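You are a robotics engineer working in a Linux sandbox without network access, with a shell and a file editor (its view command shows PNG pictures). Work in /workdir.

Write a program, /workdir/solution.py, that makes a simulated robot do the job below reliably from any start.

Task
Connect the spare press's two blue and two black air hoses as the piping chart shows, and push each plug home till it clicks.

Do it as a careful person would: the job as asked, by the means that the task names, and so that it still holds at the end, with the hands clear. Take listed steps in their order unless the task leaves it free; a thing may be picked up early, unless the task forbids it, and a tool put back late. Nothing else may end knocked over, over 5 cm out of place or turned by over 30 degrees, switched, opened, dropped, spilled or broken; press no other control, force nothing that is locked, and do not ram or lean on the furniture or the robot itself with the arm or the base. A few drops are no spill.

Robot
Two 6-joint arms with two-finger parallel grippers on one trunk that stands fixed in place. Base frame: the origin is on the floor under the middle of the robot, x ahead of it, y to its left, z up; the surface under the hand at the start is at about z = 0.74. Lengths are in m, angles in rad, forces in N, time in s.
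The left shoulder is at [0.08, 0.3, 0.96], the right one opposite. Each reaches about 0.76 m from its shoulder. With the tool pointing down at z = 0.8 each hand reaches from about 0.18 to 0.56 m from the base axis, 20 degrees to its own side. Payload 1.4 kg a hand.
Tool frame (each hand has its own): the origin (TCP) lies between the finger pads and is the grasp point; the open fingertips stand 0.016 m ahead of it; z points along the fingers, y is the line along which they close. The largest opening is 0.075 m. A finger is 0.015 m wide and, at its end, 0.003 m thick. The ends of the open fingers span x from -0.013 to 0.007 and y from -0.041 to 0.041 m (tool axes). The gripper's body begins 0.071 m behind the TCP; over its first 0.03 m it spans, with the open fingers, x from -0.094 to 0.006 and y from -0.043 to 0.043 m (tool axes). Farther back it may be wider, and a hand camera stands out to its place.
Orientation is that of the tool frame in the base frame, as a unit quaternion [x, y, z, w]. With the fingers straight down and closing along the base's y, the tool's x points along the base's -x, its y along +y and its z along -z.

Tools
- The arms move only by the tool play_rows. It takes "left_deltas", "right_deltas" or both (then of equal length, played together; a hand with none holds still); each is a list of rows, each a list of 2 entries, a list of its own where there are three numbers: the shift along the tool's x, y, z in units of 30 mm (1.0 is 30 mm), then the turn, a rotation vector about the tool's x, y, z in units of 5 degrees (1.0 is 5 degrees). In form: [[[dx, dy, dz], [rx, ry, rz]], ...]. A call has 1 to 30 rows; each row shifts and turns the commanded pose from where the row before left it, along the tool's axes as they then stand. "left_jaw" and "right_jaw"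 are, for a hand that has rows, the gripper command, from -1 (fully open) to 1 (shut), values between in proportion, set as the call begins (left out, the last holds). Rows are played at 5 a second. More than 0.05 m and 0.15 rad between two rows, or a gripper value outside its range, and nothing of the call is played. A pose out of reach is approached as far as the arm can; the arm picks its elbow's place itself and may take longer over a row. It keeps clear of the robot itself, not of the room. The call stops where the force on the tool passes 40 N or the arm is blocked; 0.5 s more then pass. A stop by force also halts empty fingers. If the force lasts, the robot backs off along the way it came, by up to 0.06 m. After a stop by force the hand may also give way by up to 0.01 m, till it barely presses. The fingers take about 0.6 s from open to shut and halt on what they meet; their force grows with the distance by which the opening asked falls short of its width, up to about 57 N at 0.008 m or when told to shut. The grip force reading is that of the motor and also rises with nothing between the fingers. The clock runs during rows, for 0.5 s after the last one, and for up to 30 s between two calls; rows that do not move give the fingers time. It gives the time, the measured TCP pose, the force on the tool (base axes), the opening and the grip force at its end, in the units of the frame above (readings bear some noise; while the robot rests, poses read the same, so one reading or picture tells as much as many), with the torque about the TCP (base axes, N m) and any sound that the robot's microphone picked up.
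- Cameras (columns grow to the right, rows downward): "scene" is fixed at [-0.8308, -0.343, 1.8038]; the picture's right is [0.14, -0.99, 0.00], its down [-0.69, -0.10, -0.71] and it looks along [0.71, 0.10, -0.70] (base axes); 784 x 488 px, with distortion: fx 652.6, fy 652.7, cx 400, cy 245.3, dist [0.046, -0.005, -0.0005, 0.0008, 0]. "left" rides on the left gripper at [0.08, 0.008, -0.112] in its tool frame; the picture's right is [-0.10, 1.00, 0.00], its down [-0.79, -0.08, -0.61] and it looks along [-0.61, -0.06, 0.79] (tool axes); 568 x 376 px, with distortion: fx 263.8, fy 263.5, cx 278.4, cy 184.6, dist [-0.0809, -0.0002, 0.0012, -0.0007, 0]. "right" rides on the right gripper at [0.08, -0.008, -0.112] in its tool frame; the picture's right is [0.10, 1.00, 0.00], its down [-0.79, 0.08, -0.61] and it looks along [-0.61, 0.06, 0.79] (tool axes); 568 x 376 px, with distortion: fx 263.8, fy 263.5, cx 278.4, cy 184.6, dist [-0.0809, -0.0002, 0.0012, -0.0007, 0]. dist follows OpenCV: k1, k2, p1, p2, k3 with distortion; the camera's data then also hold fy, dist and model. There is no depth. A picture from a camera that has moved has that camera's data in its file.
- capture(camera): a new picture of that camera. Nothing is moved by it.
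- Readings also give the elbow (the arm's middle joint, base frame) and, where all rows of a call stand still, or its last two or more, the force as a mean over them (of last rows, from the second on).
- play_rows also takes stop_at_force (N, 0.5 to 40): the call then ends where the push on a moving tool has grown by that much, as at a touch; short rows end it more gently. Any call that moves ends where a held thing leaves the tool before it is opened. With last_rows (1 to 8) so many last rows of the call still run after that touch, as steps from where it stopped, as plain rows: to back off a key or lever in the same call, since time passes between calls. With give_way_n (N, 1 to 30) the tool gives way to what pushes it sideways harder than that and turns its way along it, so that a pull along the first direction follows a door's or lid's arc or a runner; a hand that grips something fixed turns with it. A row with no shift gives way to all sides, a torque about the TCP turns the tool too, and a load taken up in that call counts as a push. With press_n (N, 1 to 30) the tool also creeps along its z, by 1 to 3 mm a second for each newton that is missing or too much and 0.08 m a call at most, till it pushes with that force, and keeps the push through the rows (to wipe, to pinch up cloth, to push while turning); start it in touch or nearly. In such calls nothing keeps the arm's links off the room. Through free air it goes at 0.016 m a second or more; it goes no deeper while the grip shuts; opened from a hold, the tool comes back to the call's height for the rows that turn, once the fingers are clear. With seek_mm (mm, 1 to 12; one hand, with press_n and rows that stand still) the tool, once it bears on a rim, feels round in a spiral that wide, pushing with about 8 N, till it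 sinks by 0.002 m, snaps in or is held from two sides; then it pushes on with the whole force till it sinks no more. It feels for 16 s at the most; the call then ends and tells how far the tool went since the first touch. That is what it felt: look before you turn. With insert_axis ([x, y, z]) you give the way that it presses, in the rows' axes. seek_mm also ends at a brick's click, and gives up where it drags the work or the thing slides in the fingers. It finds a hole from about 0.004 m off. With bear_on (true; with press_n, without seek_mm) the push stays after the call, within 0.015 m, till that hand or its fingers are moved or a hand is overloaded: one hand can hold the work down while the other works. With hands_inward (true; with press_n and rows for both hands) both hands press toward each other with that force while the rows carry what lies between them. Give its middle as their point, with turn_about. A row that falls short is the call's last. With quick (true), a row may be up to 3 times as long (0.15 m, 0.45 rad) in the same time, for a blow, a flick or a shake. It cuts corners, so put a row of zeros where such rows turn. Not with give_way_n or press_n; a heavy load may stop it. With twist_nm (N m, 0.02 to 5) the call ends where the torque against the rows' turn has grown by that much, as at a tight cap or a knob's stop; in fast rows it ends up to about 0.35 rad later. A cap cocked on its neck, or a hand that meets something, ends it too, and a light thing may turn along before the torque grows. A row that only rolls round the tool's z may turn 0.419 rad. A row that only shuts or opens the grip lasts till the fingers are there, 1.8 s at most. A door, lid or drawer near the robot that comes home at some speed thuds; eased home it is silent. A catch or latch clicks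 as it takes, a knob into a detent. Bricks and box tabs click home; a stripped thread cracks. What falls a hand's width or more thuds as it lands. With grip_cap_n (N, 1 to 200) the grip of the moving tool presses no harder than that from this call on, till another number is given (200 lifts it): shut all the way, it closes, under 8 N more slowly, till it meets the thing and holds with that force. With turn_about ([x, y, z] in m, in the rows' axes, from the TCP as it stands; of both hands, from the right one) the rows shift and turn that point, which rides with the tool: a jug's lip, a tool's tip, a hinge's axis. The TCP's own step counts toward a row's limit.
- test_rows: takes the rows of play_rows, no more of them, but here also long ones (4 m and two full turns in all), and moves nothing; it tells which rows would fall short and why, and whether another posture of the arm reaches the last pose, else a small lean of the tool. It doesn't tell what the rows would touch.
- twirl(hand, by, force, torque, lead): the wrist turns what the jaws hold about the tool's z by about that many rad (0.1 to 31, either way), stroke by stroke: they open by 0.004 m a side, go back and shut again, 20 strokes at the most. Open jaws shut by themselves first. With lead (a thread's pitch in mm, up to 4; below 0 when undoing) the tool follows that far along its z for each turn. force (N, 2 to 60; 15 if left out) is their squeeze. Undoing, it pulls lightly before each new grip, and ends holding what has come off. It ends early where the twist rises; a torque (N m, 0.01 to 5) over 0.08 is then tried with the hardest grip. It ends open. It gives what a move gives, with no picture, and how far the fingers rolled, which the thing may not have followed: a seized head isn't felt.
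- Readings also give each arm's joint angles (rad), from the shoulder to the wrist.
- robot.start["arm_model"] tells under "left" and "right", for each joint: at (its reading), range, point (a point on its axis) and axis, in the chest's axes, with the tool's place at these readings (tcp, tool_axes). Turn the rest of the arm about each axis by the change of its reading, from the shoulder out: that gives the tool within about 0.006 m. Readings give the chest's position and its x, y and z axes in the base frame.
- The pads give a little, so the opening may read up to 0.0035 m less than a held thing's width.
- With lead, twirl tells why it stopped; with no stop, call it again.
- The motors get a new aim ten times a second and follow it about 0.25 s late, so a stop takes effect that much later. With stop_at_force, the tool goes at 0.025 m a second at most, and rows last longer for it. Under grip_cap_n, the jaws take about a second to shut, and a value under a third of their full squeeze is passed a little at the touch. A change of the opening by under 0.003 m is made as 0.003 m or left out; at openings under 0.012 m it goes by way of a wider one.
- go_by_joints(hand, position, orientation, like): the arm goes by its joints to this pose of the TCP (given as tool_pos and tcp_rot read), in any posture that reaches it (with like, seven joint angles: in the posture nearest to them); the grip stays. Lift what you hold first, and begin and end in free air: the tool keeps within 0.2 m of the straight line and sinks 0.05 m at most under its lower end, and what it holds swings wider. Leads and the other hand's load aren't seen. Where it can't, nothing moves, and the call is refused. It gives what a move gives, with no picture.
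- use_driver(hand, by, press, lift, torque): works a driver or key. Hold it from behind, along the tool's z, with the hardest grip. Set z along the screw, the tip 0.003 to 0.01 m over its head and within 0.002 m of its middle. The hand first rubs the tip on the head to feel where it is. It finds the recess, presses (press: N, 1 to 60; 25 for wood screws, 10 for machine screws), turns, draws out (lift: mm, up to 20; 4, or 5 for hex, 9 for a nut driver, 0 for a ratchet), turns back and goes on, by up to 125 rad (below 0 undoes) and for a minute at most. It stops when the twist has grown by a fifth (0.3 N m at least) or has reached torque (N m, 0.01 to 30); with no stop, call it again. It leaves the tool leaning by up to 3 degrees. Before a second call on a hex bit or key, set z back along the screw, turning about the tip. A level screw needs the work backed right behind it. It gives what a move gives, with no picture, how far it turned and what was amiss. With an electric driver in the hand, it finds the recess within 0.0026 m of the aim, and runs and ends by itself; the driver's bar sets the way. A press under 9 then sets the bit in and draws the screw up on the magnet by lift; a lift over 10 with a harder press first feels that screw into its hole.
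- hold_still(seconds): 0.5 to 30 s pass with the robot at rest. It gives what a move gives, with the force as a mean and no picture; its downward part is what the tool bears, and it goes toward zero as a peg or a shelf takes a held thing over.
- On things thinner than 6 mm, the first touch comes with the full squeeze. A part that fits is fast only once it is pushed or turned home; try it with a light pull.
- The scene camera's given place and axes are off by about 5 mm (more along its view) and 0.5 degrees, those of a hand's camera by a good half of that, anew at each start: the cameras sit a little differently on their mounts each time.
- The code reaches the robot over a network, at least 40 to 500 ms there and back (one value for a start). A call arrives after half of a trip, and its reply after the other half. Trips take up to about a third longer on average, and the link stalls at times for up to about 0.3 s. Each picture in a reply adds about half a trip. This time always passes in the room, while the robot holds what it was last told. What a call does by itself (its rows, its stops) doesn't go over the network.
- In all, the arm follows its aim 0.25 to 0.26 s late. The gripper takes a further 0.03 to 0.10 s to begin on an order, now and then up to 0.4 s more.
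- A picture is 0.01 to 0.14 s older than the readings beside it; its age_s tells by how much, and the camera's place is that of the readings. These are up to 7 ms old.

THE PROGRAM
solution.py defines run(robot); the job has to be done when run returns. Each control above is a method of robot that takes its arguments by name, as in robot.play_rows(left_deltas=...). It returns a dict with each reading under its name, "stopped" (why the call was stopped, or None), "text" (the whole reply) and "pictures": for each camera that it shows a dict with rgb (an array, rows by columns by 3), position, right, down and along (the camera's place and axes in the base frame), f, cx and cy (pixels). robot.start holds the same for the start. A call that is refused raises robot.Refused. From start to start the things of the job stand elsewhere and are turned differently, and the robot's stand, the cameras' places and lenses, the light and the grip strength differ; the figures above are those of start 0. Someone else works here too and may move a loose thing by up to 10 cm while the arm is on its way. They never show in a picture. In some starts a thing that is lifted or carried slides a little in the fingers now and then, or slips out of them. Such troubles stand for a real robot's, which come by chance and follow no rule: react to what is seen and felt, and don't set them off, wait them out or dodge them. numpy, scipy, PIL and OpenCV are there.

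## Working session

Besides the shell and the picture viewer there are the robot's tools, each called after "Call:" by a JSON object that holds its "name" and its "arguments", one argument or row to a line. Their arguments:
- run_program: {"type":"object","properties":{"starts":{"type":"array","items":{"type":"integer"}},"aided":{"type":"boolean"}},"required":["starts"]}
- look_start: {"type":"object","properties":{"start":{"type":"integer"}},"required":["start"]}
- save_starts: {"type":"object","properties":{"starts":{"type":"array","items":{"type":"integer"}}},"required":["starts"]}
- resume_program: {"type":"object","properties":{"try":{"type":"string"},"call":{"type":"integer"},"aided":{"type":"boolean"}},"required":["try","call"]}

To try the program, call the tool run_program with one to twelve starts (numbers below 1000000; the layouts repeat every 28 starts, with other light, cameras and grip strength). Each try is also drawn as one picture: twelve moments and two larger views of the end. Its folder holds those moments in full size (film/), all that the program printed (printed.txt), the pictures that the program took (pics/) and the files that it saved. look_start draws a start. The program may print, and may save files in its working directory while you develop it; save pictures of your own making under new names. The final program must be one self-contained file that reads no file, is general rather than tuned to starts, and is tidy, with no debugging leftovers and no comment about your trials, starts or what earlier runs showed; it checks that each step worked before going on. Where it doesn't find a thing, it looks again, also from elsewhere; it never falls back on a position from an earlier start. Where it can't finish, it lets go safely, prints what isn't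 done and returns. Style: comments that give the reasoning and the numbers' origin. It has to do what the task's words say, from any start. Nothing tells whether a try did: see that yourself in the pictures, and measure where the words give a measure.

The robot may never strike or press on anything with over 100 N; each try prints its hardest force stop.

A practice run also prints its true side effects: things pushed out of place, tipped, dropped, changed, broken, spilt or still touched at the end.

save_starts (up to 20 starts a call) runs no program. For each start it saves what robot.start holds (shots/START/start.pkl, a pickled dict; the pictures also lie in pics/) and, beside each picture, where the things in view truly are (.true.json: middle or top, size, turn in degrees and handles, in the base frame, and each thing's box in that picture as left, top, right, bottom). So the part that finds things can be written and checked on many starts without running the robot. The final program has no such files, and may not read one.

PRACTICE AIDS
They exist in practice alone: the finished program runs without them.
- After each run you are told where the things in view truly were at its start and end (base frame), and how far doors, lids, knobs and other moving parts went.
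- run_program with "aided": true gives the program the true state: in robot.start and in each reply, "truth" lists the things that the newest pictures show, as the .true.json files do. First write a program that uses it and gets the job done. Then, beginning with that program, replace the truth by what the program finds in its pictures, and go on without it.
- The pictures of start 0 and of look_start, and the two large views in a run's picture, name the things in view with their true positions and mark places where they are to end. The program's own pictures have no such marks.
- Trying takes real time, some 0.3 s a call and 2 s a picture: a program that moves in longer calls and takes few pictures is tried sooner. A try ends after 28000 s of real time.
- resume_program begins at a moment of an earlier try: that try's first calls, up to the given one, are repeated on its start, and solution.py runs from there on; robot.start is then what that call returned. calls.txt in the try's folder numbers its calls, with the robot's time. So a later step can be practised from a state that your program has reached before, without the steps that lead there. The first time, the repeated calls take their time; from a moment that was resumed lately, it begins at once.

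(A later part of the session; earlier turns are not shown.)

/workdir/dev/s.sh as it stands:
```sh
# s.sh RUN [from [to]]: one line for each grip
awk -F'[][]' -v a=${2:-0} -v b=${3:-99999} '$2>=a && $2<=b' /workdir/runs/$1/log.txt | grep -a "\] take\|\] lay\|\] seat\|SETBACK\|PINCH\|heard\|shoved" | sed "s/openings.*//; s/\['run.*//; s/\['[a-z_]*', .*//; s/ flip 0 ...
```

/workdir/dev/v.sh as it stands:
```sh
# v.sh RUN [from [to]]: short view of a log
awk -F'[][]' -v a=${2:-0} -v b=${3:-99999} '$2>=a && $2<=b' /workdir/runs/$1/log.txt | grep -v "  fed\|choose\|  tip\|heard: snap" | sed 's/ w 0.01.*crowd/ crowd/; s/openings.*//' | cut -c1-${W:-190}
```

```bash
cd /workdir; cat src/60_plan.py
```

```text
# ---------------------------------------------------------------- planning holds

HOME = 0.01  # how deep the nose goes into a port
SEAT_PITCHES = np.array([12, 6, 18, 24, 0]) * DEG  # the best first
HOVER = 0.06  # from so high above its grip the camera sees a plug clear of the fingers
PULL = 0.19  # how far a plug is drawn to bring its hose out from under the press
REGRIP = 3.0  # the cost of one more grip; a finger that has to land on another hose costs about 1.5


def grip_frame(place, heading, flip, pitch, roll=0.0):
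    """The tool's frame round a lying plug, with the fingertips on the table. With flip, the hand faces its hose.

    The fingers hold well back, or their slanting edges would meet the fitting before the plug is home.
    """
    behind = 3 * MM - 0.01 * pitch if flip else 0.013 - 0.006 * max(pitch, 0)
    p = place - behind * level(np.asarray(heading))
    p[..., 2] = TABLE + FINGERTIP * np.cos(pitch) + FINGER_BACK * np.abs(np.sin(pitch))
    return frame(attitude(heading + flip * np.pi, pitch, roll), p)


def usual_hold(flip, pitch):
    """A plug's frame in tool axes after such a grip."""
    place = np.array([0, 0, LYING_Z])
    return inverse(grip_frame(place, 0.0, flip, pitch)) @ frame(np.eye(3), place)


def drag_way(start, goal):
    """Tool frames from one grip on the table to another, just high enough to pass over hoses."""
    count = int(np.linalg.norm((goal - start)[:3, 3]) / 0.02) + 2
    way = np.array([between(start, goal, share) for share in np.linspace(0, 1, count)])
    way[:, :3, 3] = np.linspace(start[:3, 3], goal[:3, 3], count) + 0.025 * UP
    return way


def port_frame(port, depth):
    """A plug's frame in the press's, with its tip that far inside the port."""
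    return frame(spin(2, np.pi / 2), mouth(port) + np.multiply.outer(np.asarray(depth) - TIP, [0, 1, 0]))


def shows_plug(shot, port, colour):
    """Whether the picture shows a plug of that colour home in the port; None if it doesn't show the place."""
    if shot.view is None:
        return None
    home, eye = port_frame(port, HOME), shot.view[:3, 3]
    collar = apply(home, patch((-15, -12.5, -10), (-2.5, 0, 2.5))) + unit((eye - home[:3, 3]) * [1, 0, 1]) * 5 * MM
    uv = shot.project(collar, shot.view)
    if (not shot.shows(uv).all() or np.linalg.norm(eye - home[:3, 3]) > 0.42 or hidden_by(PRESS_BOXES, collar, eye, 2 * MM).any()
            or hidden_by(PLATFORM[None], apply(shot.pose @ inverse(shot.view), collar), shot.pose[:3, 3], 0.01).any()):
        return None
    # At an empty port neither figure passes 0.3.
    return sample(shot.maps[colour], uv).mean() > 0.3 and fit_plug(shot, colour, shot.view, home, PINCHED, (2, 1.5))[1] > 0.3


def seat_room(bench, hand, port, pitch):
    """The hand's clearance while it seats a plug; below 0 if it can't."""
    held = usual_hold(0, pitch)
    poses = bench.press @ port_frame(port, [-0.005, 0]) @ inverse(held)
    q = bench.arms[hand].angles(poses[-1])
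    if joint_room(q) < 0.06:
        return -1
    aim = q + jacobian(hand, q, held[:3, 3]).T @ bench.press[:3, 1] * 22 / STIFFNESS
    return bench.clearance(hand, poses, 0.014, port).min() if joint_room(aim + [0, 0, 0.15, 0, 0, 0]) > 0.03 else -1


def seaters(bench, port):
    """The hands and pitches that can seat a plug in the port, each with a cost."""
    ways = {}
    for hand in SIDE:
        # Far from the shoulder and across its line, the wrist gives more under the push.
        offset = apply(inverse(bench.press), arm_base(hand)) - mouth(port)
        awkward = 3 * max(np.hypot(*offset[:2]) - 0.42, 0) + 0.4 * abs(offset[0] / np.hypot(*offset[:2]))
        for i, pitch in enumerate(SEAT_PITCHES):
            room = seat_room(bench, hand, port, pitch)
            if room > 0.001:
                plug = bench.press @ port_frame(port, 0)
                blind = behind_platform(plug, plug @ inverse(usual_hold(0, pitch)) @ bench.arms[hand].mount)
                ways[hand, pitch] = awkward + 0.1 * i + tightness(room) + 0.7 * blind
    return ways


def tightness(room):
    """A cost for coming that near to a fixture. The platform's place is known to about 5 mm."""
    return np.where(room > 0.001, 1.5 * rescale(room, 0.016, 0) ** 2, np.inf)


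def strain(q, slack):
    """A cost for joints that come within slack of their ends. Nearly stretched, the arm also sags and follows badly."""
    elbow = np.nan_to_num(q[..., 2])
    return np.where(elbow > 0.8, rescale(joint_room(q), slack, 0.05) + 2 * rescale(elbow, 1.2, 0.8), np.inf)


class Grip:
    """A way to take a plug."""

    def __init__(self, plug, hand, flip, pitch, roll):
        self.plug, self.hand, self.flip, self.pitch, self.roll = plug, hand, flip, pitch, roll

    def frame(self, pose, aside=0.0):
        return grip_frame(apply(pose, (0, aside, 0)), heading_of(pose[:3, 0]), self.flip, self.pitch, self.roll)


def grips_for(bench, plug):
    """Every way to take the plug that keeps the hand clear, with its cost."""
    opening, aside = plug.faces[0] - plug.faces[1], np.mean(plug.faces)
    for hand in SIDE:
        for flip in (0, 1):
            grips = [Grip(plug, hand, flip, pitch, roll) for pitch in (*SEAT_PITCHES, -10 * DEG)
                     for roll in (0.0, -10 * DEG, 10 * DEG)]
            poses = np.array([grip.frame(plug.pose, aside) for grip in grips])
            room = np.minimum(*(bench.clearance(hand, shifted(poses, z * UP), opening) for z in (0, HOVER)))
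            for grip, pose, cost in zip(grips, poses, tightness(room) + strain(bench.arms[hand].angles(poses), 0.25)):
                camera = pose @ bench.arms[hand].mount
                if np.isfinite(cost) and not behind_platform(plug.pose, shifted(camera, (HOVER - 0.01) * UP)):
                    yield grip, (cost + 1.5 * plug.crowding + 3 * abs(grip.roll) + abs(grip.pitch - SEAT_PITCHES[0])
                                 + 3 * (1 - plug.score) + 0.7 * behind_platform(plug.pose, camera) + bench.failures(grip))


class Spots:
    """Places and headings at which a plug may be laid down, each with a cost.

    A hose is like two stiff legs, 0.2 m long, with a weak spring between them. Let down from above, it comes
    to lie as a V of about 70 degrees, with its other leg on the side to which it bends.
    """

    def __init__(self, bench, bend, anchor=None):
        self.bench, self.bend, self.anchor = bench, bend, anchor
        u, v, turn = (a.ravel() for a in np.meshgrid(np.arange(-0.52, 0.53, 0.04), np.arange(-0.28, 0.17, 0.04),
                                                     np.arange(-180, 180, 15) * DEG))
        frames = bench.press @ frame(spin(2, turn + np.pi / 2), np.c_[u, v, np.full(len(u), LYING_Z - TABLE)])
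        mate = frame(spin(2, bend * 70 * DEG), (-0.13, bend * 0.19, 0))
        around, leg = patch((-35, 0, 35), (-30, 0, 30)), patch((-70, -115, -160, -205), (-15, 15))
        parts = [(around, 8, 8), (leg, 2, 5)]  # points, and the costs of finding a hose and of finding no room there
        if bend and anchor is None:
            parts += [(apply(mate, 1.5 * around), 2, 10), (apply(mate, leg), 1.5, 5)]
        table = np.maximum(bench.ground['table'], 0.6 * (1 - bench.ground['seen']))
        filled = cv2.morphologyEx(table, cv2.MORPH_CLOSE, np.ones((9, 9)))  # as it would be without hoses
        hoses, off = np.minimum(6 * blur(rescale(filled - table, 0.15, 0.6), 8), 1), 1 - blur(filled, 4)
        cost = np.zeros(len(u))
        for points, crossing, lost in parts:
            X = points @ np.swapaxes(frames[:, :3, :3], 1, 2) + frames[:, None, :3, 3]
            cost += (crossing * hoses[cells_of(X)] + lost * np.maximum(off[cells_of(X)], rescale(bench.room(X), 0.03, 0))).mean(1)
            if anchor is None:  # it touches down farther back, and what hangs over the table's edge stays there
                cost += lost * off[cells_of(X - 0.08 * frames[:, None, :3, 0])].max(1)
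        if anchor is not None:  # its bend has to stay about in front of that port
            bend_at = apply(bench.press, mouth(anchor) - [0, LEG, 0])
            cost += 40 * (np.linalg.norm(frames[:, :3, 3] - LEG * frames[:, :3, 0] - bend_at, axis=1) - 0.06).clip(0)
        keep = np.argsort(cost)[:2500]
        self.frames, self.cost, self.u, self.v, self.turn = frames[keep], cost[keep], u[keep], v[keep], turn[keep]
        self.known = {}

    def reach(self, hand, flip, pitch, sway=0.0, back=0.0):
        """The cost of having the hand round a plug at each spot, or that far back on its hose, if it is turned by up to sway."""
        if (hand, flip, pitch, sway, back) not in self.known:
            costs, along = [], self.frames[:, :3, 0]
            for turn in {-sway, sway}:
                poses = grip_frame(self.frames[:, :3, 3] - back * along, heading_of(along) + turn, flip, pitch)
                costs.append(tightness(self.bench.clearance(hand, poses, 0.03) - 0.015)
                             + strain(self.bench.arms[hand].angles(poses), 0.4))
            self.known[hand, flip, pitch, sway, back] = np.max(costs, axis=0)
        return self.known[hand, flip, pitch, sway, back]

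    def staging(self, port):
        """The cost of each spot as the one from which a plug is taken to the port."""
        side = np.sign(PORT_U[port])
        hands = {hand for hand, _ in seaters(self.bench, port)} or set(SIDE)
        cost = self.cost + np.min([self.reach(hand, 0, SEAT_PITCHES[0], 25 * DEG) for hand in hands], axis=0)
        if self.anchor is not None:
            return cost
        cost = cost + 0.4 * np.abs(self.turn) + 3 * np.abs(self.v + 0.06) + 3 * np.abs(side * self.u - 0.34)
        return np.where((side * self.u > 0.23) & (np.abs(self.turn) < 61 * DEG), cost, np.inf)

    def best(self, grip, port):
        """Where to lay a plug held so, on its way to the port: a frame, and the cost with all further grips."""
        final, here = self.staging(port), self.reach(grip.hand, grip.flip, grip.pitch, 0, grip.plug.back)
        # Failing a staging spot, any spot will do from which another grip reaches one.
        onward = [self.cost + self.reach(hand, flip, SEAT_PITCHES[0], 25 * DEG) + REGRIP
                  + (self.reach(hand, flip, SEAT_PITCHES[0]) + final).min() for hand in SIDE for flip in (0, 1)]
        total, held = here + np.min([final, *onward], axis=0), self.frames @ frame(np.eye(3), (-grip.plug.back, 0, 0))
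        if self.anchor is not None:
            span = np.linalg.norm(held[:, :3, 3] - apply(self.bench.press, mouth(self.anchor)), axis=1)
            total[span > 0.03 + 0.85 * grip.plug.slack] = np.inf
            if grip.plug.back:
                order = np.argsort(total)
                total[order[40:]] = np.inf
                for i in order[:40]:
                    way = drag_way(grip.frame(grip.plug.pose), grip.frame(held[i]))
                    total[i] += tightness(self.bench.clearance(grip.hand, way, 0.006).min())
        return held[total.argmin()], total.min() + REGRIP
```

```bash
cd /workdir; sh dev/s.sh 049_start14; sh dev/s.sh 049_start16; ls runs/049_start18 runs/049_start18/film
```

```text
[39] take blue (270,-217,-173) right p18 roll -10 c0.96 | !! is not where it was 
[93] shoved RIGHT A 0.03 F 17.5695
[117] shoved RIGHT A 0.0174 F 19.3147
[140] shoved LEFT A 0.0169 F 18.3424
[151] take black (-357,-23,3) right p12 c0.14 | lay (360,39,-30) 
[201] take black (259,7,23) right p12 c0.00 | lay (360,0,-30) 
[242] take black (358,-1,-42) right p12 c0.00 | seat RIGHT B | snap
[336] take black (311,-105,-49) right p12 c0.01 | seat 4 | snap
[390] take black (-397,26,-10) right p24 c0.44 | seat LEFT B | snap
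[477] take black (-275,-134,46) right p12 c0.47 | seat 3 | !! does not go into port 3  | lay (-320,-119,45) low
[563] take black (-309,-120,50) right p12 c0.00 | seat 3 | !! does not go into port 3  | lay (-320,-120,59) low
[648] take black (-300,-126,50) right p6 c0.03 | seat 3 | !! the arm fell short  | lay (-320,-119,59) low
[713] take black (-294,-127,50) right p12 c0.02 | seat 3 | !! the arm fell short  | lay (-320,-119,59) low
[798] take blue (212,-266,162) right flip 1 p-10 c1.09 | lay (-319,0,-15) 
[851] take blue (-325,-8,-15) right p12 c0.19 | seat LEFT A | snap
[912] take blue (-319,-149,46) right p12 c1.52 | seat 1 | snap
[981] take blue (239,-303,155) right flip 1 p-10 c0.54 | lay (-399,-200,150) 
[1035] take blue (-392,-200,136) right p12 c0.27 | lay (320,-79,-29) 
[1090] take blue (317,-87,-44) right p12 c0.01 | seat RIGHT A | snap
[1146] take blue (200,-212,-159) right p18 roll -10 c0.01 | PINCH 0.17 | lay (252,-155,-119) DRAG
[1190] take blue (206,-258,71) right flip 1 p-10 roll -10 c0.31 | PINCH 0.156 | lay (319,-235,0) DRAG
[1231] take blue (164,-116,60) right p12 c1.12 | !! there is no room for the hand 
[1258] take blue (164,-118,60) right p18 c1.10 | seat 2 | !! does not go into port 2  | lay (279,-79,-14) low
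[1369] take blue (260,-99,-57) right p6 c0.01 | seat 2 | !! sits badly in the fingers  | lay (319,-79,-45) low
[1446] take blue (255,-105,-65) right p12 c0.20 | seat 2 | !! sits badly in the fingers  | lay (359,-120,-59) low
[1523] take blue (286,-127,-87) right p6 c0.18 | seat 2 | snap
[1579] take black (-285,-148,53) right p12 c0.40 | seat 3 | !! the arm fell short  | lay (-360,-160,59) low
[1642] take black (-301,-160,57) right p12 c0.20 | seat 3 | !! the arm fell short  | lay (-360,-159,59) low
[1706] take black (-301,-161,55) right p6 c0.22 | seat 3 | !! the arm fell short  | lay (-360,-159,59) low
[1768] take black (-305,-160,56) right p0 c0.39 | seat 3 | snap

[62] shoved RIGHT A 0.03 F 20.0239
[86] shoved LEFT A 0.03 F 18.2637
[94] take black (-430,-89,10) right p24 roll 10 c0.49 | lay (441,40,-29) 
[161] take black (309,-11,53) right p0 c0.03 | seat RIGHT B | snap
[218] take black (355,-117,-45) right p6 c1.39 | seat 4 | !! sits badly in the fingers  | lay (439,-120,-75) low
[311] take black (378,-120,-109) right p12 c0.01 | seat 4 | !! the arm fell short  | lay (399,-159,-90) low
[368] take black (335,-147,-107) right p0 c0.79 | seat 4 | !! the arm fell short  | lay (399,-159,-90) low
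[423] take black (348,-152,-113) right p6 c0.07 | seat 4 | !! the arm fell short  | lay (439,-200,-90) low
[479] take black (361,-187,-126) right p0 c0.00 | seat 4 | !! the arm fell short  | lay (439,-200,-90) low
[536] take blue (244,-106,156) right flip 1 p-10 c1.01 | lay (-286,-87,0) 
[595] take blue (-261,-86,8) right p12 c0.33 | seat LEFT A | snap
[664] take blue (-345,-236,77) right p12 c1.09 | !! the fingers hold no plug, or more than one 
[732] take blue (-348,-234,81) right p6 c1.08 | !! the fingers hold no plug, or more than one 
[772] take blue (-352,-234,81) right p18 c1.06 | seat 1 | !! sits badly in the fingers  | lay (-400,-280,90) low
[836] take blue (-381,-269,92) right p12 c0.09 | seat 1 | snap
[906] take blue (327,-267,-175) right p24 roll -10 c0.04 | lay (360,119,-14) 
[978] take blue (359,98,-19) right p6 c0.45 | seat RIGHT A | !! the press is not where it was  | lay (359,79,-29) low
[1044] take blue (362,79,-32) right p0 c0.22 | seat RIGHT A | !! the press is not where it was  | !! does not go into port RIGHT A  | lay (359,80,-29) low
[1172] take black (295,-158,-107) right p0 c0.00 | seat 4 | snap
[1239] take black (-317,-194,47) right p12 c0.28 | seat LEFT B | snap
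[1322] take black (-298,-203,70) right p12 c0.00 | seat 3 | snap
[1387] take blue (358,73,-32) right p6 c0.06 | seat RIGHT A | !! the press is not where it was  | lay (359,80,-29) low
[1465] take blue (434,-7,-55) right p6 c0.06 | seat RIGHT A | !! the press is not where it was  | lay (439,0,-60) low
[1547] take blue (443,4,-49) right p6 c0.10 | seat RIGHT A | !! the press is not where it was  | !! does not go into port RIGHT A  | lay (439,0,-45) low
[1623] take blue (207,-76,64) right p18 c0.58 | lay (359,120,-14) 
[1663] take blue (359,121,-17) right p6 c0.01 | seat RIGHT A | !! the press is not where it was  | lay (359,80,-14) low
[1724] take blue (432,40,-34) right p6 c0.19 | seat RIGHT A | snap
[1784] !! no plug can be taken 
[1803] !! no plug can be taken 
runs/049_start18:
calls.txt
film
film.png
log.pkl
log.txt
moves.pkl
pics
printed.txt
solution.py

runs/049_start18/film:
00_0s.png
01_58s.png
02_110s.png
03_177s.png
04_287s.png
05_449s.png
06_690s.png
07_852s.png
08_1055s.png
09_1300s.png
10_1600s.png
11_1943s.png
```

```bash
cd /workdir; W=170 sh dev/v.sh 049_start14 477 720 | cut -c1-170 | head -120
```

```text
[477] scan u(193,-324,170)0.0 u(215,-270,170)1.1 u(237,-326,176)0.2 a(-275,-134,46)0.5
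[477] take black (-275,-134,46) right flip 0 pitch 12 roll 0 crowd 0.47
[495]  held [-8.1  0.2 12.2] tilt -1.8 true (0, 0.789) crowd 0.00
[495] seat 3
[497]    > ["right hand out of reach, approached as far as the arm can: row 22 (row 22: the arm would meet the robot's body; short by 0.007 m and 0.0 rad)"]
[499]    > ["right hand out of reach, approached as far as the arm can: row 1 (row 1: the arm would meet the robot's body; short by 0.006 m and 0.017 rad)"]
[526]   pushes 4:3.6/-2^0.0 11:8.6/0^0.1 15:9.2/-0^-1.8 16:9.2/-1^-1.7 17:9.4/-2^-1.0 18:9.5/-2^0.1 20:7.0/-0B^1.2 21:8.7/3B^1.4
[530] SETBACK the plug does not go into port 3 ['run', 'work', 'step', 'bring', 'seat'] 
[531] lay (-320,-119,45) (False,)
[540]   touch True [ 1.1 -1.4  3.6]
[563] scan u(214,-269,166)1.1 u(195,-322,168)0.1 u(236,-326,172)0.1 a(-309,-120,50)0.0
[563] take black (-309,-120,50) right flip 0 pitch 12 roll 0 crowd 0.00
[586]  held [-7.8  0.2 12.1] tilt -4.5 true (-2, 0.786) crowd 0.00
[586] seat 3
[588]    > ["right hand out of reach, approached as far as the arm can: row 25 (row 25: the arm would meet the robot's body; short by 0.005 m and 0.0 rad)"]
[590]    > ["right hand out of reach, approached as far as the arm can: row 1 (row 1: the arm would meet the robot's body; short by 0.005 m and 0.0 rad)"]
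[612]   pushes 4:4.7/-1^0.0 11:8.6/-0^0.0 15:9.4/-1^-1.2 16:9.6/-1^-0.7 17:10.0/-2^0.0 18:7.4/-1B^1.2 20:8.7/8B^2.0 21:11.7/14B^-2.6
[616] SETBACK the plug does not go into port 3 ['run', 'work', 'step', 'bring', 'seat'] 
[617] lay (-320,-120,59) (False,)
[625]   touch True [-1.4 -0.7  6.3]
[648] scan u(247,-286,-32)0.7 u(211,-272,170)1.2 u(235,-324,174)0.0 u(194,-323,168)0.2 a(-300,-126,50)0.0
[648] take black (-300,-126,50) right flip 0 pitch 6 roll 0 crowd 0.03
[669]  held [-8.8  0.1 11.2] tilt -13.6 true (-12, 0.789) crowd 0.00
[669] seat 3
[674]    > ["right hand out of reach, approached as far as the arm can: row 3 (row 3: the arm would meet the robot's body; short by 0.006 m and 0.0 rad)"]
[676]    > ["right hand out of reach, approached as far as the arm can: row 2 (row 2: the arm would meet the robot's body; short by 0.01 m and 0.0 rad)"]
[676] SETBACK the arm fell short ['bring', 'seat', 'approach', 'follow'] 
[678] lay (-320,-119,59) (False,)
[713] scan u(246,-286,-30)0.6 u(213,-268,166)1.1 u(194,-322,168)0.0 u(235,-327,174)0.0 a(-294,-127,50)0.0
[713] take black (-294,-127,50) right flip 0 pitch 12 roll 0 crowd 0.02
```

```bash
cd /workdir; cat src/40_arm.py; cat dev/hook.py | head -120
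```

```text
# ---------------------------------------------------------------- moving an arm
# Measured by pushing: each joint is a spring between its aim and its angle (N m / rad), and
# friction leaves it short of the aim by about DEAD_BAND (rad).

STIFFNESS = np.array([80, 80, 80, 10, 10, 10.0])
DEAD_BAND = np.array([5, 14, 12, 12, 12, 12]) * 1e-3
WIDEST, SHUT = 0.075, 0.0
SHORT = 'the arm fell short'


def droop(q):
    """What shoulder and elbow bend, unread, under the hand: 0.05 rad per metre of lever, fitted to pictures."""
    fore = np.hypot(*FOREARM) * np.sin(q[..., 1] + q[..., 2] - np.arctan2(FOREARM[1], FOREARM[0]))
    return 0.05 * (fore[..., None] * [0, 1, 1, 0, 0, 0] + UPPER_ARM * np.sin(q[..., 1:2]) * [0, 1, 0, 0, 0, 0])


def nodded(pose, point, way, angles):
    """The frame, tipped by each angle about one of its points, so that the way ahead dips or rises."""
    pivot = frame(spin(2, heading_of(way)), apply(pose, point))
    return pivot @ frame(spin(1, np.array(angles, float)), np.zeros(3)) @ inverse(pivot) @ pose


class Setback(Exception):
    """A step did not work out; the job goes on from a fresh look."""


class Arm:
    """One arm. Frames given to it are true ones: it allows for what its joint readings are off by."""

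    def __init__(self, robot, hand):
        self.robot, self.hand = robot, hand
        self.error = np.zeros(9)  # what each joint is off by, and the tool's place in the first posture
        self.lag = np.array([-DEAD_BAND, DEAD_BAND])  # aim less angle, after turning either way
        self.aim, self.aim_known = None, False  # the commanded frame, and whether that is beyond doubt
        self.snaps, self.pops, self.shot = 0, 0, None  # plugs were heard to snap in and to pop out
        self.held = None  # the frame of what the fingers hold, in tool axes
        self.read(robot.start)
        self.first = self.q
        self.given_mount = inverse(tool_frame(hand, self.q)) @ camera_frame(robot.start['pictures'][hand])
        self.mount = self.given_mount

    def read(self, reply):
        q, s = reply[f'{self.hand}_joint angles'], SIDE[self.hand]
        q = np.array([-s * q[0], q[1], q[3], q[4], s * (q[5] - np.pi / 2), s * q[6]])
        # The tool's place is given more finely than the angles.
        rest = reply[f'{self.hand}_tool_pos'] - tool_frame(self.hand, q)[:3, 3]
        self.q = q + np.linalg.pinv(jacobian(self.hand, q), rcond=0.05) @ rest
        self.opening = reply[f'{self.hand}_width']
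        self.force = np.array(reply[f'{self.hand}_force'])
        heard = ' '.join(line for line in reply['text'].split('\n') if line.startswith('heard'))
        self.snaps += 'snap' in heard or 'click' in heard
        self.pops += 'pop' in heard

    def shift(self, error):
        """However the joints are off, the readings are true to millimetres where the hand starts."""
        bent = self.first + droop(self.first) + error[:6]
        return (tool_frame(self.hand, self.first) - tool_frame(self.hand, bent))[:3, 3] + error[6:]

    def pose_with(self, error):
        return shifted(tool_frame(self.hand, self.q + droop(self.q) + error[:6]), self.shift(error))

    @property
    def pose(self):
        return self.pose_with(self.error)

    def angles(self, poses):
        """What the joints read at these true frames; NaN where out of reach."""
        q = joints_for(self.hand, shifted(np.asarray(poses), -self.shift(self.error)))
        return q - droop(q) - self.error[:6]

    def look(self):
        picture = self.robot.capture(camera=self.hand)['pictures'][self.hand]
        shot = Shot(picture, self.pose @ self.mount, self.opening)
        shot.mask_hand(self.mount)
        shot.maps, self.shot = materials(shot), shot
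        return shot

    def take_hold(self):
        """Makes the commanded frame known again, by commanding the present one."""
        here = tool_frame(self.hand, self.q)
        try:
            self.read(self.robot.go_by_joints(hand=self.hand, position=here[:3, 3].tolist(),
                                              orientation=Rotation.from_matrix(here[:3, :3]).as_quat().tolist()))
            self.aim, self.aim_known = here, True
        except self.robot.Refused:  # it is tried again before the next move
            self.aim = here if self.aim is None else self.aim

    def play(self, aims, step, opening=None, pause=0):
        """Commands the joint angles in turn, step metres a row. Returns why it was stopped, or None."""
        goals = [tool_frame(self.hand, q) for q in aims]
        jaw = {} if opening is None else {f'{self.hand}_jaw': float(1 - 2 * opening / WIDEST)}
        while True:
            if not self.aim_known:
                self.take_hold()
            frames = [self.aim]
            for goal in goals:
                whole = untwist(inverse(frames[-1]) @ goal)
                count = int(max(np.linalg.norm(whole[3:]) / step, np.linalg.norm(whole[:3]) / min(5 * step, 0.14))) + 1
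                frames += list(frames[-1] @ twist(whole * np.arange(1, count + 1)[:, None] / count))
            frames, goals = frames[:31] + frames[-1:] * pause, frames[31:]
            rows = [untwist(inverse(before) @ after) for before, after in zip(frames, frames[1:])]
            rows = [[(row[3:] / 0.03).tolist(), (row[:3] / (5 * DEG)).tolist()] for row in rows]
            try:
                reply = self.robot.play_rows(**{f'{self.hand}_deltas': rows}, **jaw)
            except self.robot.Refused as why:
                raise Setback(str(why)) from why
            self.read(reply)
            self.aim, stopped = frames[-1], reply['stopped'] or (SHORT if 'short by' in reply['text'] else None)
            if stopped:
                self.aim, self.aim_known = None, False
            if reply['stopped'] or not goals:
                return stopped

    def grip(self, opening):
        self.play([], 0, opening, pause=5)

    def joints(self, poses):
        q = self.angles(poses)
        if np.isnan(q).any():
            raise Setback('a pose is out of reach')
        return np.clip(q, JOINT_LOW - [0, 0, 0.1, 0, 0, 0] + 0.035, JOINT_HIGH - 0.035)

    def lead(self, turn):
        """What to add to the aims, so that joints turning so get there. Idle ones are held mid-band."""
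        return self.lag.mean(0) + np.clip(turn / 0.0015, -1, 1) * (self.lag[1] - self.lag[0]) / 2

    def give(self, force, point=(0, 0, 0)):
        """How far the joints' springs give under that force (a vector, N) at a point of the tool."""
        return force @ jacobian(self.hand, self.q, point) / STIFFNESS

    def follow(self, poses, step=0.02, opening=None, free=True, down=0.0):
        """Moves through the frames, bearing down with that force. With free, nothing is touched, and the lag is learnt."""
        goals = self.joints(poses)
        turns = np.diff(np.vstack([self.q, goals]), axis=0)
        aims = goals + self.lead(turns) + self.give(-down * UP)
        stopped = self.play(aims, step, opening)
        if stopped == SHORT:  # maybe only on the way
            stopped = self.play(aims[-1:], step)
            if stopped in (None, SHORT) and np.linalg.norm(self.pose[:3, 3] - poses[-1][:3, 3]) < (0.012 if free else 0.03):
                return
        if stopped:
            raise Setback(stopped)
        if free and (np.abs(aims[-1] - self.q) > 4.5 * DEAD_BAND).any():  # more than friction accounts for
            self.aim_known = False
            return
        for j in np.flatnonzero((np.abs(turns[-1]) > 0.0015) & free):
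            way = int(turns[-1, j] > 0)
            seen = np.clip(aims[-1, j] - self.q[j], -3.5 * DEAD_BAND[j], 3.5 * DEAD_BAND[j])
            self.lag[way, j] += 0.7 * (seen - self.lag[way, j])
            band = np.clip(self.lag[1, j] - self.lag[0, j], DEAD_BAND[j], 4.5 * DEAD_BAND[j])
            self.lag[1 - way, j] = self.lag[way, j] + (-band if way else band)

    def settle(self, goal, within=MM, point=(0, 0, 0), tries=4):
        """Closes in on the frame till the given point of the tool is there."""
        for _ in range(tries):
            miss = untwist(inverse(self.pose) @ goal)[:3]
            if np.linalg.norm(apply(self.pose, point) - apply(goal, point)) < within and np.abs(miss).max() < 0.02:
                return
            self.follow([goal], 0.012)

    def push(self, line, point, force, nods=(0,)):
        """Pushes with that force (a vector, N) at a point of the tool, keeping the attitude of the frame line.

        The aim is the frame on the line that the tool has got to, plus what the springs give under
        the force. Pressing by the robot's own control would fold the soft wrist instead. While it
        pushes, the tool tips up or down about the point by each of the nods in turn.
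        """
        way = unit(force * [1, 1, 0])
        goal = shifted(line, way * (way @ (apply(self.pose, point) - apply(line, point)) + 2 * MM))
        goals = nodded(goal, point, way, nods)
        q, give = self.joints(goals[~np.isnan(self.angles(goals)).any(1) | (np.array(nods) == 0)]), self.give(force, point)
        aims = list(q + give)
        # A call that ends 0.1 m short of its aim counts as blocked and drops the push, so it ends with less.
        beyond = np.linalg.norm((tool_frame(self.hand, aims[-1]) - tool_frame(self.hand, self.q))[:3, 3])
        if beyond > 0.08:
            aims += aims[-1:] * 3 + [q[-1] + give * 0.08 / beyond]
        return self.play(aims, 0.016)

    def relax(self):
        """Takes the push off, without moving."""
        self.play([self.q + self.lag.mean(0)], 0.025)


# ================= development only
import pickle as _pk, traceback as _tb, time as _time, sys as _sys
np.set_printoptions(precision=4,suppress=True,linewidth=200)
LOG=[];NOW={'n':0,'truth':None};_OUT=open('log.txt','w')
def say(*a): print('[%d]'%NOW['n'],*[np.round(x,4) if isinstance(x,(float,np.floating)) else x for x in a],file=_OUT,flush=True)
class Tap:
    def __init__(s,r): s._r=r;s.start=r.start;s.Refused=r.Refused
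    def __getattr__(s,k):
        f=getattr(s._r,k)
        def g(**a):
            r=f(**a);NOW['n']+=1
            if k=='capture': NOW['truth']=r.get('truth');NOW['pic']=r['pictures'][a['camera']]
            else:
                x=[l for l in r['text'].split('\n') if not l.startswith(('left_','right_','chest','time','stops so')) and 'allow a turn' not in l and 'was blocked' not in l]
                if x: say('   >',[l[:150] for l in x])
            return r
        return g
_look=Arm.look
def _logged(arm):
    sh=_look(arm);b=NOW['bench']
    LOG.append(dict(n=NOW['n'],hand=arm.hand,pic={k:v for k,v in NOW['pic'].items() if k!='rgb'},png=cv2.imencode('.png',NOW['pic']['rgb'])[1],pose=sh.pose,view=None,opening=sh.opening,mount=arm.mount,q=arm.q,error=arm.error,place=b.place,truth=NOW['truth'],tool=arm.pose,plugged=set(b.plugged),held=arm.held))
    return sh
Arm.look=_logged
def _wrap(cls,name,before=None,after=None):
    f=getattr(cls,name)
    def g(s,*a,**k):
        if before: before(s,*a,**k)
        r=f(s,*a,**k)
        if after: after(s,r,*a,**k)
        return r
    setattr(cls,name,g)
def _b(s,r,*a,**k): NOW['bench']=s
_wrap(Bench,'__init__',after=_b)
def _b(s,r,*a,**k): LOG[-1].update(pose=r.pose,view=r.view,place=s.place)
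_wrap(Bench,'look',after=_b)
def _dir(t):
    y=(t['yaw']-90)*DEG;s=np.sin(t['tilt']*DEG);d=np.array([np.cos(y)*s,np.sin(y)*s,-np.cos(t['tilt']*DEG)]);return d*np.sign(d@NOW['bench'].press[:3,1])
def uvh(T): b=NOW['bench'];u,v,z=apply(inverse(b.press),T[:3,3])*1e3;return '(%d,%d,%d)'%(u,v,wrap(heading_of(T[:3,0])-b.place[2]-np.pi/2)/DEG)
def loose(): return ' '.join(p.colour[2]+uvh(p.pose)+'%.1f'%p.crowding for p in NOW['bench'].loose)
def true_plug(c):
    T=[t for t in NOW['truth'] or [] if 'plug' in t['name']]
    return min(T,key=lambda t:np.linalg.norm(t['centre']-c)) if T else None
def true_press():
    T=[t for t in NOW['truth'] or [] if t['name']=='spare press']
    return frame(spin(2,T[0]['yaw']*DEG),[*T[0]['centre'][:2],.74]) if T else None
def _b(s,r,port,*a,**k):
    t=true_plug((s.arm.pose@s.arm.held)[:3,3]);P=true_press();x=''
    if t and P is not None: x=' true %s dir %s press %s'%(((apply(inverse(P),t['centre']+.02*_dir(t))-mouth(port))*1e3).round(1),(_dir(t)@P[:3,:3]/DEG)[::2].round(),(P[:2,3]*1e3).round())
    say('  tip',(r[0]*1e3).round(1),((inverse(r[1])@s.arm.pose@s.arm.held)[:3,0]/DEG)[::2].round(),'' if LOG[-1]['view'] is not None else 'NOVIEW',x)
_wrap(Handling,'depth',after=_b)
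def _a(s): g=s.grip;say('take',g.plug.colour,uvh(g.plug.pose),g.hand,'flip',g.flip,'pitch %d roll %d'%(round(g.pitch/DEG),round(g.roll/DEG)),'crowd %.2f'%g.plug.crowding)
_a0=_a
def _b(s,r):
    a=s.arm;t=true_plug((a.pose@a.held)[:3,3])
    say(' held',(a.held[:3,3]*1e3).round(1),'tilt %.1f'%(np.arcsin((a.pose@a.held)[2,0])/DEG),'true',t and (t['tilt']-90,t['centre'][2]),'w',a.opening,'crowd %.2f'%s.grip.plug.crowding)
_wrap(Handling,'take',_a,_b)
_wrap(Handling,'pinch',lambda s:(_a0(s),say('  PINCH',s.grip.plug.back)),lambda s,r:say('  w',s.arm.opening))
_wrap(Handling,'lay',lambda s,spot,*a,**k:say('lay',uvh(spot),a))
_wrap(Handling,'drag',lambda s,spot:say('lay',uvh(spot),'DRAG'),lambda s,r,spot:say('  dragged to',uvh(s.arm.pose)))
_wrap(Handling,'draw_out',lambda s,spot,n:say('lay',uvh(spot),'PULL',n))
_wrap(Handling,'seat',lambda s,port:say('seat',port))
_wrap(Handling,'touch_down',after=lambda s,r,goal:(not r or abs(s.arm.pose[2,3]-goal[2,3])>.003) and say('  touch',r,((s.arm.pose[:3,3]-goal[:3,3])*1e3).round(1)))
def _a(s,*a): s._h=s.arm.held
def _b(s,r,*a):
    if s._h is not s.arm.held: say('  SLID',(untwist(inverse(s._h)@s.arm.held)/np.repeat([DEG,MM],3)).round(1))
_wrap(Handling,'check_hold',_a,_b)
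def _b(s,r,line,point,force,*a,**k): NOW['F']=np.linalg.norm(force[:2]);NOW.setdefault('pushes',[]).append('%.0f:%.1f%s'%(NOW['F'],1e3*unit(force*[1,1,0])@(apply(s.pose,point)-apply(line,point)),('/%.0f'%(1e3*(apply(s.pose,point)-apply(line,point))[2]))+('B' if r else '')+'^%.1f'%force[2]))
_wrap(Arm,'push',after=_b)
_wrap(Arm,'relax',lambda s:NOW.get('pushes') and say('  pushes',*NOW.pop('pushes')))
_wrap(Job,'scan',after=lambda s,r,*a,**k:say('scan',loose()))
MOVES=[]
_play=Arm.play
def _p(s,aims,*a,**k):
    q=s.q;fr=_sys._getframe(1);r=_play(s,aims,*a,**k)
    if len(aims): MOVES.append(dict(n=NOW['n'],hand=s.hand,q0=q,aims=np.array(aims),q1=s.q,r=r,by=fr.f_code.co_name,free=fr.f_locals.get('free'),held=s.held is not None,lag=s.lag.copy(),goals=fr.f_locals.get('goals')))
    return r
Arm.play=_p
def save(): _pk.dump(MOVES,open('moves.pkl','wb'));_pk.dump(LOG,open('log.pkl','wb'))
VERB=False
def _b(s,r,poses,*a,**k):
    if VERB: say('    follow',((s.pose[:3,3]-poses[-1][:3,3])*1e3).round(1),'dq',((s.q-s.joints(poses)[-1])*1e3).round(),'turn',((s.joints(poses)[-1]-s._q)*1e3).round(),'lag',(s.lag*1e3).round().ravel().astype(int))
def _a(s,*a,**k): s._q=s.q
_wrap(Arm,'follow',_a,_b)
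def _b(s,r,port,d):
    b=s.bench;P=true_press();say('shoved',port,d,'F',NOW.get('F'),'moved',(untwist(inverse(b.chart)@b.press)/np.repeat([DEG,MM],3))[2:5].round(1),'err',None if P is None else ((b.press-P)[:2,3]*1e3).round(1),'room',[round(1e3*max(seat_room(b,h,p,SEAT_PITCHES[1]) for h in SIDE)) for p in PORT_U])
_wrap(Job,'shove',after=_b)
_wrap(Job,'room_wanted',after=lambda s,r:say('room wanted',r))
_si=Setback.__init__
def _b(s,why): _si(s,why);say('SETBACK',why,[f.name for f in _tb.extract_stack()[-7:-1] if f.name!='g'],'openings',[a.opening for a in NOW['bench'].arms.values()])
Setback.__init__=_b
def _b(s,r,plugs,port,*a): say('choose',port,a,'of',len(plugs),'bend',s.bench.trace(r[0].plug)[1])
_wrap(Job,'choose',after=_b)
def _b(s,r,line,way): a=s.arm;t=apply(a.held,(TIP,0,0));say('  fed',((apply(a.pose,t)-apply(line,t))@s.bench.press[:3,:3]*1e3).round(1))
_wrap(Handling,'feed',after=_b)
def run(robot):
    robot=Tap(robot);j=Job(robot);t0=_time.process_time()
    try: j.work();j.finish()
    except Exception: _tb.print_exc(file=_sys.stdout,limit=-3)
    b=j.bench;print('cpu %d'%(_time.process_time()-t0),'moves',sum(j.moves.values()),'shift',(untwist(inverse(b.chart)@b.press)/np.repeat([DEG,MM],3))[2:5].round());save()
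print=lambda *a,_p=print,**k: None if str(a[0]).startswith('Setback:') else _p(*a,**k)
```

```bash
cd /workdir; sed -n 1,175p src/50_bench.py
```

```text
# ---------------------------------------------------------------- what stands where

SHOULDERS = np.array([[(0.06 - x, y - half, 0), (0.06 + x, y + half, top)] for y in (-0.3, 0.3)
                      for x, half, top in ((0.046, 0.048, 1.1), (0.03, 0.1, 0.885))])  # as test_rows has them
POSTS = np.array([[(-0.06, -0.06, 0), (0.06, 0.06, 2.0)], *SHOULDERS])  # these can't be passed overhead
# The chart stands somewhere within these, in the press's frame. It leans back at 54 degrees.
CHART_BOXES = np.array([[(-0.27, 0.07 + 0.72 * rise, 0), (0.27, 0.45, rise)] for rise in np.arange(0.015, 0.28, 0.025)])
CELL, CORNER, CELLS = 2.5 * MM, np.array([-0.6, -1.1]), (640, 880)
GRID = np.dstack([*np.moveaxis(CORNER + CELL * np.moveaxis(np.indices(CELLS), 0, -1), -1, 0), np.full(CELLS, LYING_Z)])
TRAVEL_Z = 0.85  # the fingertips then pass over seated plugs and all of the press but its knob


def cells_of(X):
    i = np.clip((X[..., :2] - CORNER) / CELL + 0.5, 0, np.array(CELLS) - 1).astype(int)
    return i[..., 0], i[..., 1]


def behind_platform(plug, camera):
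    """Whether the platform hides part of a plug at that frame from the camera, or nearly so."""
    return hidden_by(PLATFORM[None], apply(plug, patch((-16, 8), (-8, 8))), camera[:3, 3], 8 * MM).any()


def lowest_tip(pose, opening):
    """How high the lowest corner of the fingertips is."""
    return apply(pose, [(x, s * opening / 2, FINGERTIP) for x in (-0.007, FINGER_BACK) for s in (-1, 1)])[:, 2].min()


def hand_points(hand, poses, opening):
    """Points on the underside of the hand and its camera at these frames."""
    z = np.r_[16:-45:-6, -53, -62] * MM
    thick, far = (np.interp(-z, -FINGER[:, 0], FINGER[:, i]) for i in (1, 2))
    far = np.minimum(far, -0.0185 + 0.95 * z)  # the slanting edge as it collides is straight
    points = [np.c_[FINGER_BACK + (far - FINGER_BACK) * k, s * (opening / 2 + thick * (1 - 0.7 * k)), z]
              for s in (-1, 1) for k in (0, 0.5, 1)]
    points.append([(x, y, -0.071) for x in np.linspace(-0.094, 0.006, 5) for y in (-0.05, -0.025, 0, 0.025, 0.05)])
    ball = unit([(x, y, z) for x in (-1, 0, 1) for y in (-1, 0, 1) for z in (0, 1) if x or y or z])
    points += [(0.084, 0, -0.117) + 0.022 * ball, [(0.03, 0, -0.11), (0.05, 0, -0.11)]]
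    R, p = poses[..., :3, :3], poses[..., :3, 3]
    # A wrist motor sticks out on the side away from the shoulder.
    wrist = p - R @ WRIST_TO_TCP
    motor = wrist + 0.11 * level(heading_of(wrist - arm_base(hand))) - 0.04 * UP
    return np.concatenate([np.vstack(points) @ np.swapaxes(R, -1, -2) + p[..., None, :], motor[..., None, :]], -2)


def gaps_to(boxes, X):
    x, y, z = np.moveaxis(X.astype(np.float32), -1, 0)
    for low, high in np.float32(boxes):
        across, along = np.maximum(low[0] - x, x - high[0]), np.maximum(low[1] - y, y - high[1])
        yield np.hypot(across.clip(0), along.clip(0)) + np.maximum(across, along).clip(max=0), z - high[2]


def body_room(hand, q, opening):
    """How far the hand is from the robot's own body, which the robot judges by its readings."""
    points = hand_points(hand, tool_frame(hand, q), opening)
    return np.min([np.maximum(*gap) for gap in gaps_to([PLATFORM, *POSTS], points)], axis=(0, -1))


class Bench:
    """Keeps the press's place and both arms' joint offsets up to date from the pictures (a Kalman filter),
    and knows how high things stand everywhere."""

    PRESS, ARM = slice(18, 21), {'left': slice(0, 9), 'right': slice(9, 18)}

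    def __init__(self, robot):
        self.arms = {hand: Arm(robot, hand) for hand in SIDE}
        self.place = None  # x, y and yaw of the press
        unsure = np.r_[np.array([0.6, 0.9, 0.8, 3, 2, 3]) * DEG, np.array([3, 4, 2]) * MM]
        self.spread = np.diag(np.r_[unsure, unsure, 0.05, 0.05, 0.2] ** 2)
        self.plugged = set()
        self.chart = None  # the press's frame when it was found: the chart stands behind that
        self.loose, self.failed = [], []  # the plugs on the table, and the grips that have failed
        self.ground = {name: np.zeros(CELLS, np.float32) for name in ('seen', 'table', *COLOURS)}  # as last seen

    @property
    def press(self):
        return frame(spin(2, self.place[2]), (*self.place[:2], TABLE))

    def expect(self, arm):
        """The camera's frame relative to the press, and how that changes with the unknowns."""
        def view(change):
            x, y, yaw = self.place + change[self.PRESS]
            camera = arm.pose_with(arm.error + change[self.ARM[arm.hand]]) @ arm.mount
            return inverse(frame(spin(2, yaw), (x, y, TABLE))) @ camera
        expected = view(np.zeros(21))
        return expected, np.array([untwist(inverse(expected) @ view(1e-5 * e)) for e in np.eye(21)]).T / 1e-5

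    def learn(self, miss, H, noise):
        gain = self.spread @ H.T @ np.linalg.inv(H @ self.spread @ H.T + noise)
        change = gain @ miss
        self.spread -= gain @ H @ self.spread
        self.place = self.place + change[self.PRESS]
        for arm in self.arms.values():
            arm.error = arm.error + change[self.ARM[arm.hand]]

    def doubt_press(self, distance):
        self.spread[self.PRESS, self.PRESS] += np.diag([distance, distance, distance / 0.15]) ** 2

    def press_slid(self, port, distance):
        """Pushed at a port, the press turns about a point beyond its middle, as pictures of it show."""
        self.place = self.place + distance * np.r_[0.5 * self.press[:2, 1], np.sign(PORT_U[port]) / 0.4]
        self.doubt_press(0.003 + 0.3 * distance)

    def doubt_arm(self, arm):
        """The offsets change a little with the posture."""
        own = self.ARM[arm.hand]
        self.spread[own, own] += np.diag(np.array([0.02, 0.06, 0.06, 0.15, 0.15, 0.1, 0, 0, 0]) * DEG) ** 2

    def observe(self, arm, shot, search=False):
        """Finds the press in the picture and learns from it. Returns the camera's frame relative to it, or None."""
        unmodelled, fit = spread_of(0.3 * DEG, 1.2 * MM), None
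        if self.place is not None:
            expected, H = self.expect(arm)
            spread = H @ self.spread @ H.T + unmodelled
            fit = fit_press(shot, [expected], expected, 4 * spread, self.plugged)
            in_view = shot.shows(shot.project(PRESS_EDGES.point, expected)).mean()
            search |= in_view > 0.6 and not behind_platform(self.press, shot.pose) and np.linalg.norm(expected[:3, 3]) < 0.45
            if fit is None and in_view > 0.2:
                near = np.random.default_rng(0).multivariate_normal(np.zeros(6), 2 * spread + spread_of(DEG, 4 * MM), 1500)
                fit = fit_press(shot, climb(shot, expected @ twist(near), 30), expected, 25 * spread, self.plugged)
        if fit is None and search:
            starts = search_press(shot)
            fit = fit_press(shot, starts, starts[0], spread_of(5 * DEG, 0.03), self.plugged, 60) if len(starts) else None
            if fit is not None:
                press = shot.pose @ inverse(fit[0])
                if press[2, 2] < np.cos(12 * DEG) or abs(press[2, 3] - TABLE) > 0.05:
                    return None
                self.place = np.r_[press[:2, 3], heading_of(press[:3, 0])]
                self.chart = self.press if self.chart is None else self.chart
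                self.doubt_press(0.03)
        if fit is None:
            return None
        seen, noise = fit[0], np.linalg.inv(fit[1] + np.linalg.inv(spread_of(5 * DEG, 0.03))) + unmodelled
        expected, H = self.expect(arm)
        miss = untwist(inverse(expected) @ seen)
        if miss @ np.linalg.solve(H @ self.spread @ H.T + noise, miss) > 40:
            self.doubt_press(0.01)  # too far off for chance: it has been moved
        self.learn(miss, H, noise)
        shot.pose = arm.pose @ arm.mount
        return seen

    def touched_table(self, arm, surely):
        """Learns from fingertips that rest on the table; unless that is sure, they may rest on a hose."""
        def height(change):
            return lowest_tip(arm.pose_with(arm.error + change[self.ARM[arm.hand]]), arm.opening)
        now = height(np.zeros(21))
        H = np.array([[(height(1e-5 * e) - now) / 1e-5 for e in np.eye(21)]])
        self.doubt_arm(arm)
        if now - TABLE < (9 if surely else 2) * MM + 2 * np.sqrt(H @ self.spread @ H.T):
            self.learn(np.array([TABLE - now]), H, np.eye(1) * (0.5 * MM) ** 2)

    def look(self, arm, search=False):
        shot = arm.look()
        shot.view = self.observe(arm, shot, search)
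        if self.place is not None and arm.held is None:
            self.note_table(shot)
        return shot

    def in_sight(self, shot, X, pose=None):
        """Which points the picture shows, near enough and not behind the press or the platform."""
        pose = shot.pose if pose is None else pose
        eye, back = pose[:3, 3], inverse(self.press)
        seen = shot.shows(shot.project(X, pose)) & (np.linalg.norm(X - eye, axis=1) < min(0.52, 2.4 * (eye[2] - TABLE)))
        seen[seen] = ~hidden_by(PLATFORM[None], X[seen], eye, 4 * MM)
        seen[seen] = ~hidden_by(PRESS_BOXES[1:], apply(back, X[seen]), apply(back, eye), MM)
        return seen

    def note_table(self, shot):
        """Enters what lies on the table in this picture, in place of what was known there."""
        low, high = (cells_of(shot.pose[:3, 3] + d) for d in (-0.42, 0.42))
        window = np.s_[low[0]:high[0], low[1]:high[1]]
        places = GRID[window]
        seen = self.in_sight(shot, places.reshape(-1, 3)).reshape(places.shape[:2])
        uv, ground = shot.project(places[seen]), {}
```

```bash
cd /workdir; sed -n 60,163p src/10_kin.py; grep -a -c "meet the robot" runs/04[5-9]*/log.txt
```

```text
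def shifted(T, d):
    return frame(T[..., :3, :3], T[..., :3, 3] + d)


def between(A, B, share):
    return A @ twist(share * untwist(inverse(A) @ B))


def heading_of(v):
    return np.arctan2(v[..., 1], v[..., 0])


def level(heading):
    return np.stack([np.cos(heading), np.sin(heading), np.zeros_like(heading)], -1)


FINGERS_DOWN = np.diag([-1.0, 1.0, -1.0])


def attitude(heading, pitch, roll=0.0):
    """Tool axes: the camera looks along the heading, and pitch leans the fingertips that way."""
    return spin(2, heading) @ spin(0, roll) @ spin(1, -np.asarray(pitch)) @ FINGERS_DOWN


# ---------------------------------------------------------------- the arms' geometry
# Link lengths and joint ranges are those of robot.start["arm_model"]. Its third joint never
# moves, and the signs are changed so that both arms share one set of formulas.

SIDE = {'left': 1, 'right': -1}
SHOULDER, UPPER_ARM, FOREARM, WRIST_DROP = 0.02, 0.264, (0.245, 0.06), 0.074
WRIST_TO_TCP = np.array([0.044, 0.0, 0.1663])
JOINT_LOW = np.array([-2.58, -1.536, 0.55, -1.536, -1.536, -2.06])  # elbow: short of stretched
JOINT_HIGH = np.array([2.58, 2.06, 3.054, 1.536, 1.536, 2.06])


def arm_base(hand):
    return np.array([0.06, 0.3 * SIDE[hand], 0.96])


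def chain(hand, q):
    """The tool's frame, and each joint's axis and a point on it; q may be an array of postures."""
    q = np.moveaxis(q, -1, 0)
    R, p = spin(2, q[0]), arm_base(hand)
    axes, points = [R[..., 2]], [p]
    for angle, link in ((q[1], (SHOULDER, 0, 0)), (q[2] - np.pi / 2, (0, 0, UPPER_ARM)),
                        (q[3] - np.pi / 2, (FOREARM[0], 0, FOREARM[1]))):
        p = p + R @ link
        R = R @ spin(1, angle)
        axes.append(R[..., 1])
        points.append(p)
    p = p - R[..., 2] * WRIST_DROP
    for axis, angle in ((0, q[4]), (2, q[5])):
        R = R @ spin(axis, angle)
        axes.append(R[..., axis])
        points.append(p)
    R = R @ FINGERS_DOWN
    return frame(R, p + R @ WRIST_TO_TCP), axes, points


def tool_frame(hand, q):
    return chain(hand, q)[0]


def jacobian(hand, q, point=(0, 0, 0)):
    """How a point of the tool moves with each joint (3 x 6)."""
    T, axes, points = chain(hand, q)
    return np.cross(axes, apply(T, point) - points).T


def joints_for(hand, T):
    """Elbow-up joint angles for one tool frame or an array of them; NaN where out of reach."""
    R = T[..., :3, :3]
    wrist = T[..., :3, 3] - R @ WRIST_TO_TCP - arm_base(hand)
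    swing = heading_of(wrist)
    M = spin(2, -swing) @ R @ FINGERS_DOWN
    lean = np.arctan2(M[..., 0, 2], M[..., 2, 2])
    out = np.hypot(wrist[..., 0], wrist[..., 1]) - SHOULDER + WRIST_DROP * np.sin(lean)
    up = wrist[..., 2] + WRIST_DROP * np.cos(lean)
    fore = np.hypot(*FOREARM)
    cosine = (out ** 2 + up ** 2 - UPPER_ARM ** 2 - fore ** 2) / (2 * UPPER_ARM * fore)
    bend = np.arccos(np.where(np.abs(cosine) <= 1, cosine, np.nan))
    shoulder = np.arctan2(out, up) - np.arctan2(fore * np.sin(bend), UPPER_ARM + fore * np.cos(bend))
    elbow = bend + np.arctan2(FOREARM[1], FOREARM[0])
    return np.stack([swing, shoulder, elbow, lean - shoulder - elbow + np.pi,
                     -np.arcsin(M[..., 1, 2].clip(-1, 1)), np.arctan2(M[..., 1, 0], M[..., 1, 1])], -1)


def joint_room(q):
    """How far the tightest joint is from its end; negative where out of reach."""
    return np.nan_to_num(np.minimum(q - JOINT_LOW, JOINT_HIGH - q), nan=-1.0).min(-1)


def polar(hand, T):
    """A tool frame as bearing and distance from the shoulder, height, heading less bearing, pitch and roll."""
    x, y, _ = T[:3, 3] - arm_base(hand)
    heading, roll, lean = Rotation.from_matrix(T[:3, :3] @ FINGERS_DOWN).as_euler('ZXY')
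    return np.array([np.arctan2(y, x), np.hypot(x, y), T[2, 3], wrap(heading - np.arctan2(y, x)), -lean, roll])


def from_polar(hand, x):
    bearing, distance, height, heading, pitch, roll = np.moveaxis(x, -1, 0)
    place = arm_base(hand) * [1, 1, 0] + distance[..., None] * level(bearing) + height[..., None] * UP
    return frame(attitude(bearing + heading, pitch, roll), place)
runs/045_start20/log.txt:0
runs/046_start18/log.txt:0
runs/046_start20/log.txt:0
runs/047_start11/log.txt:2
runs/047_start14/log.txt:2
runs/047_start18/log.txt:0
runs/047_start20/log.txt:2
runs/047_start24/log.txt:0
runs/047_start4/log.txt:0
runs/048_start12/log.txt:0
runs/048_start14/log.txt:57
runs/048_start18/log.txt:4
runs/048_start21/log.txt:1
runs/048_start24/log.txt:0
runs/048_start8/log.txt:0
runs/049_start14/log.txt:21
runs/049_start16/log.txt:9
runs/049_start17/log.txt:0
runs/049_start18/log.txt:16
runs/049_start49/log.txt:4
runs/049_start52/log.txt:0
```

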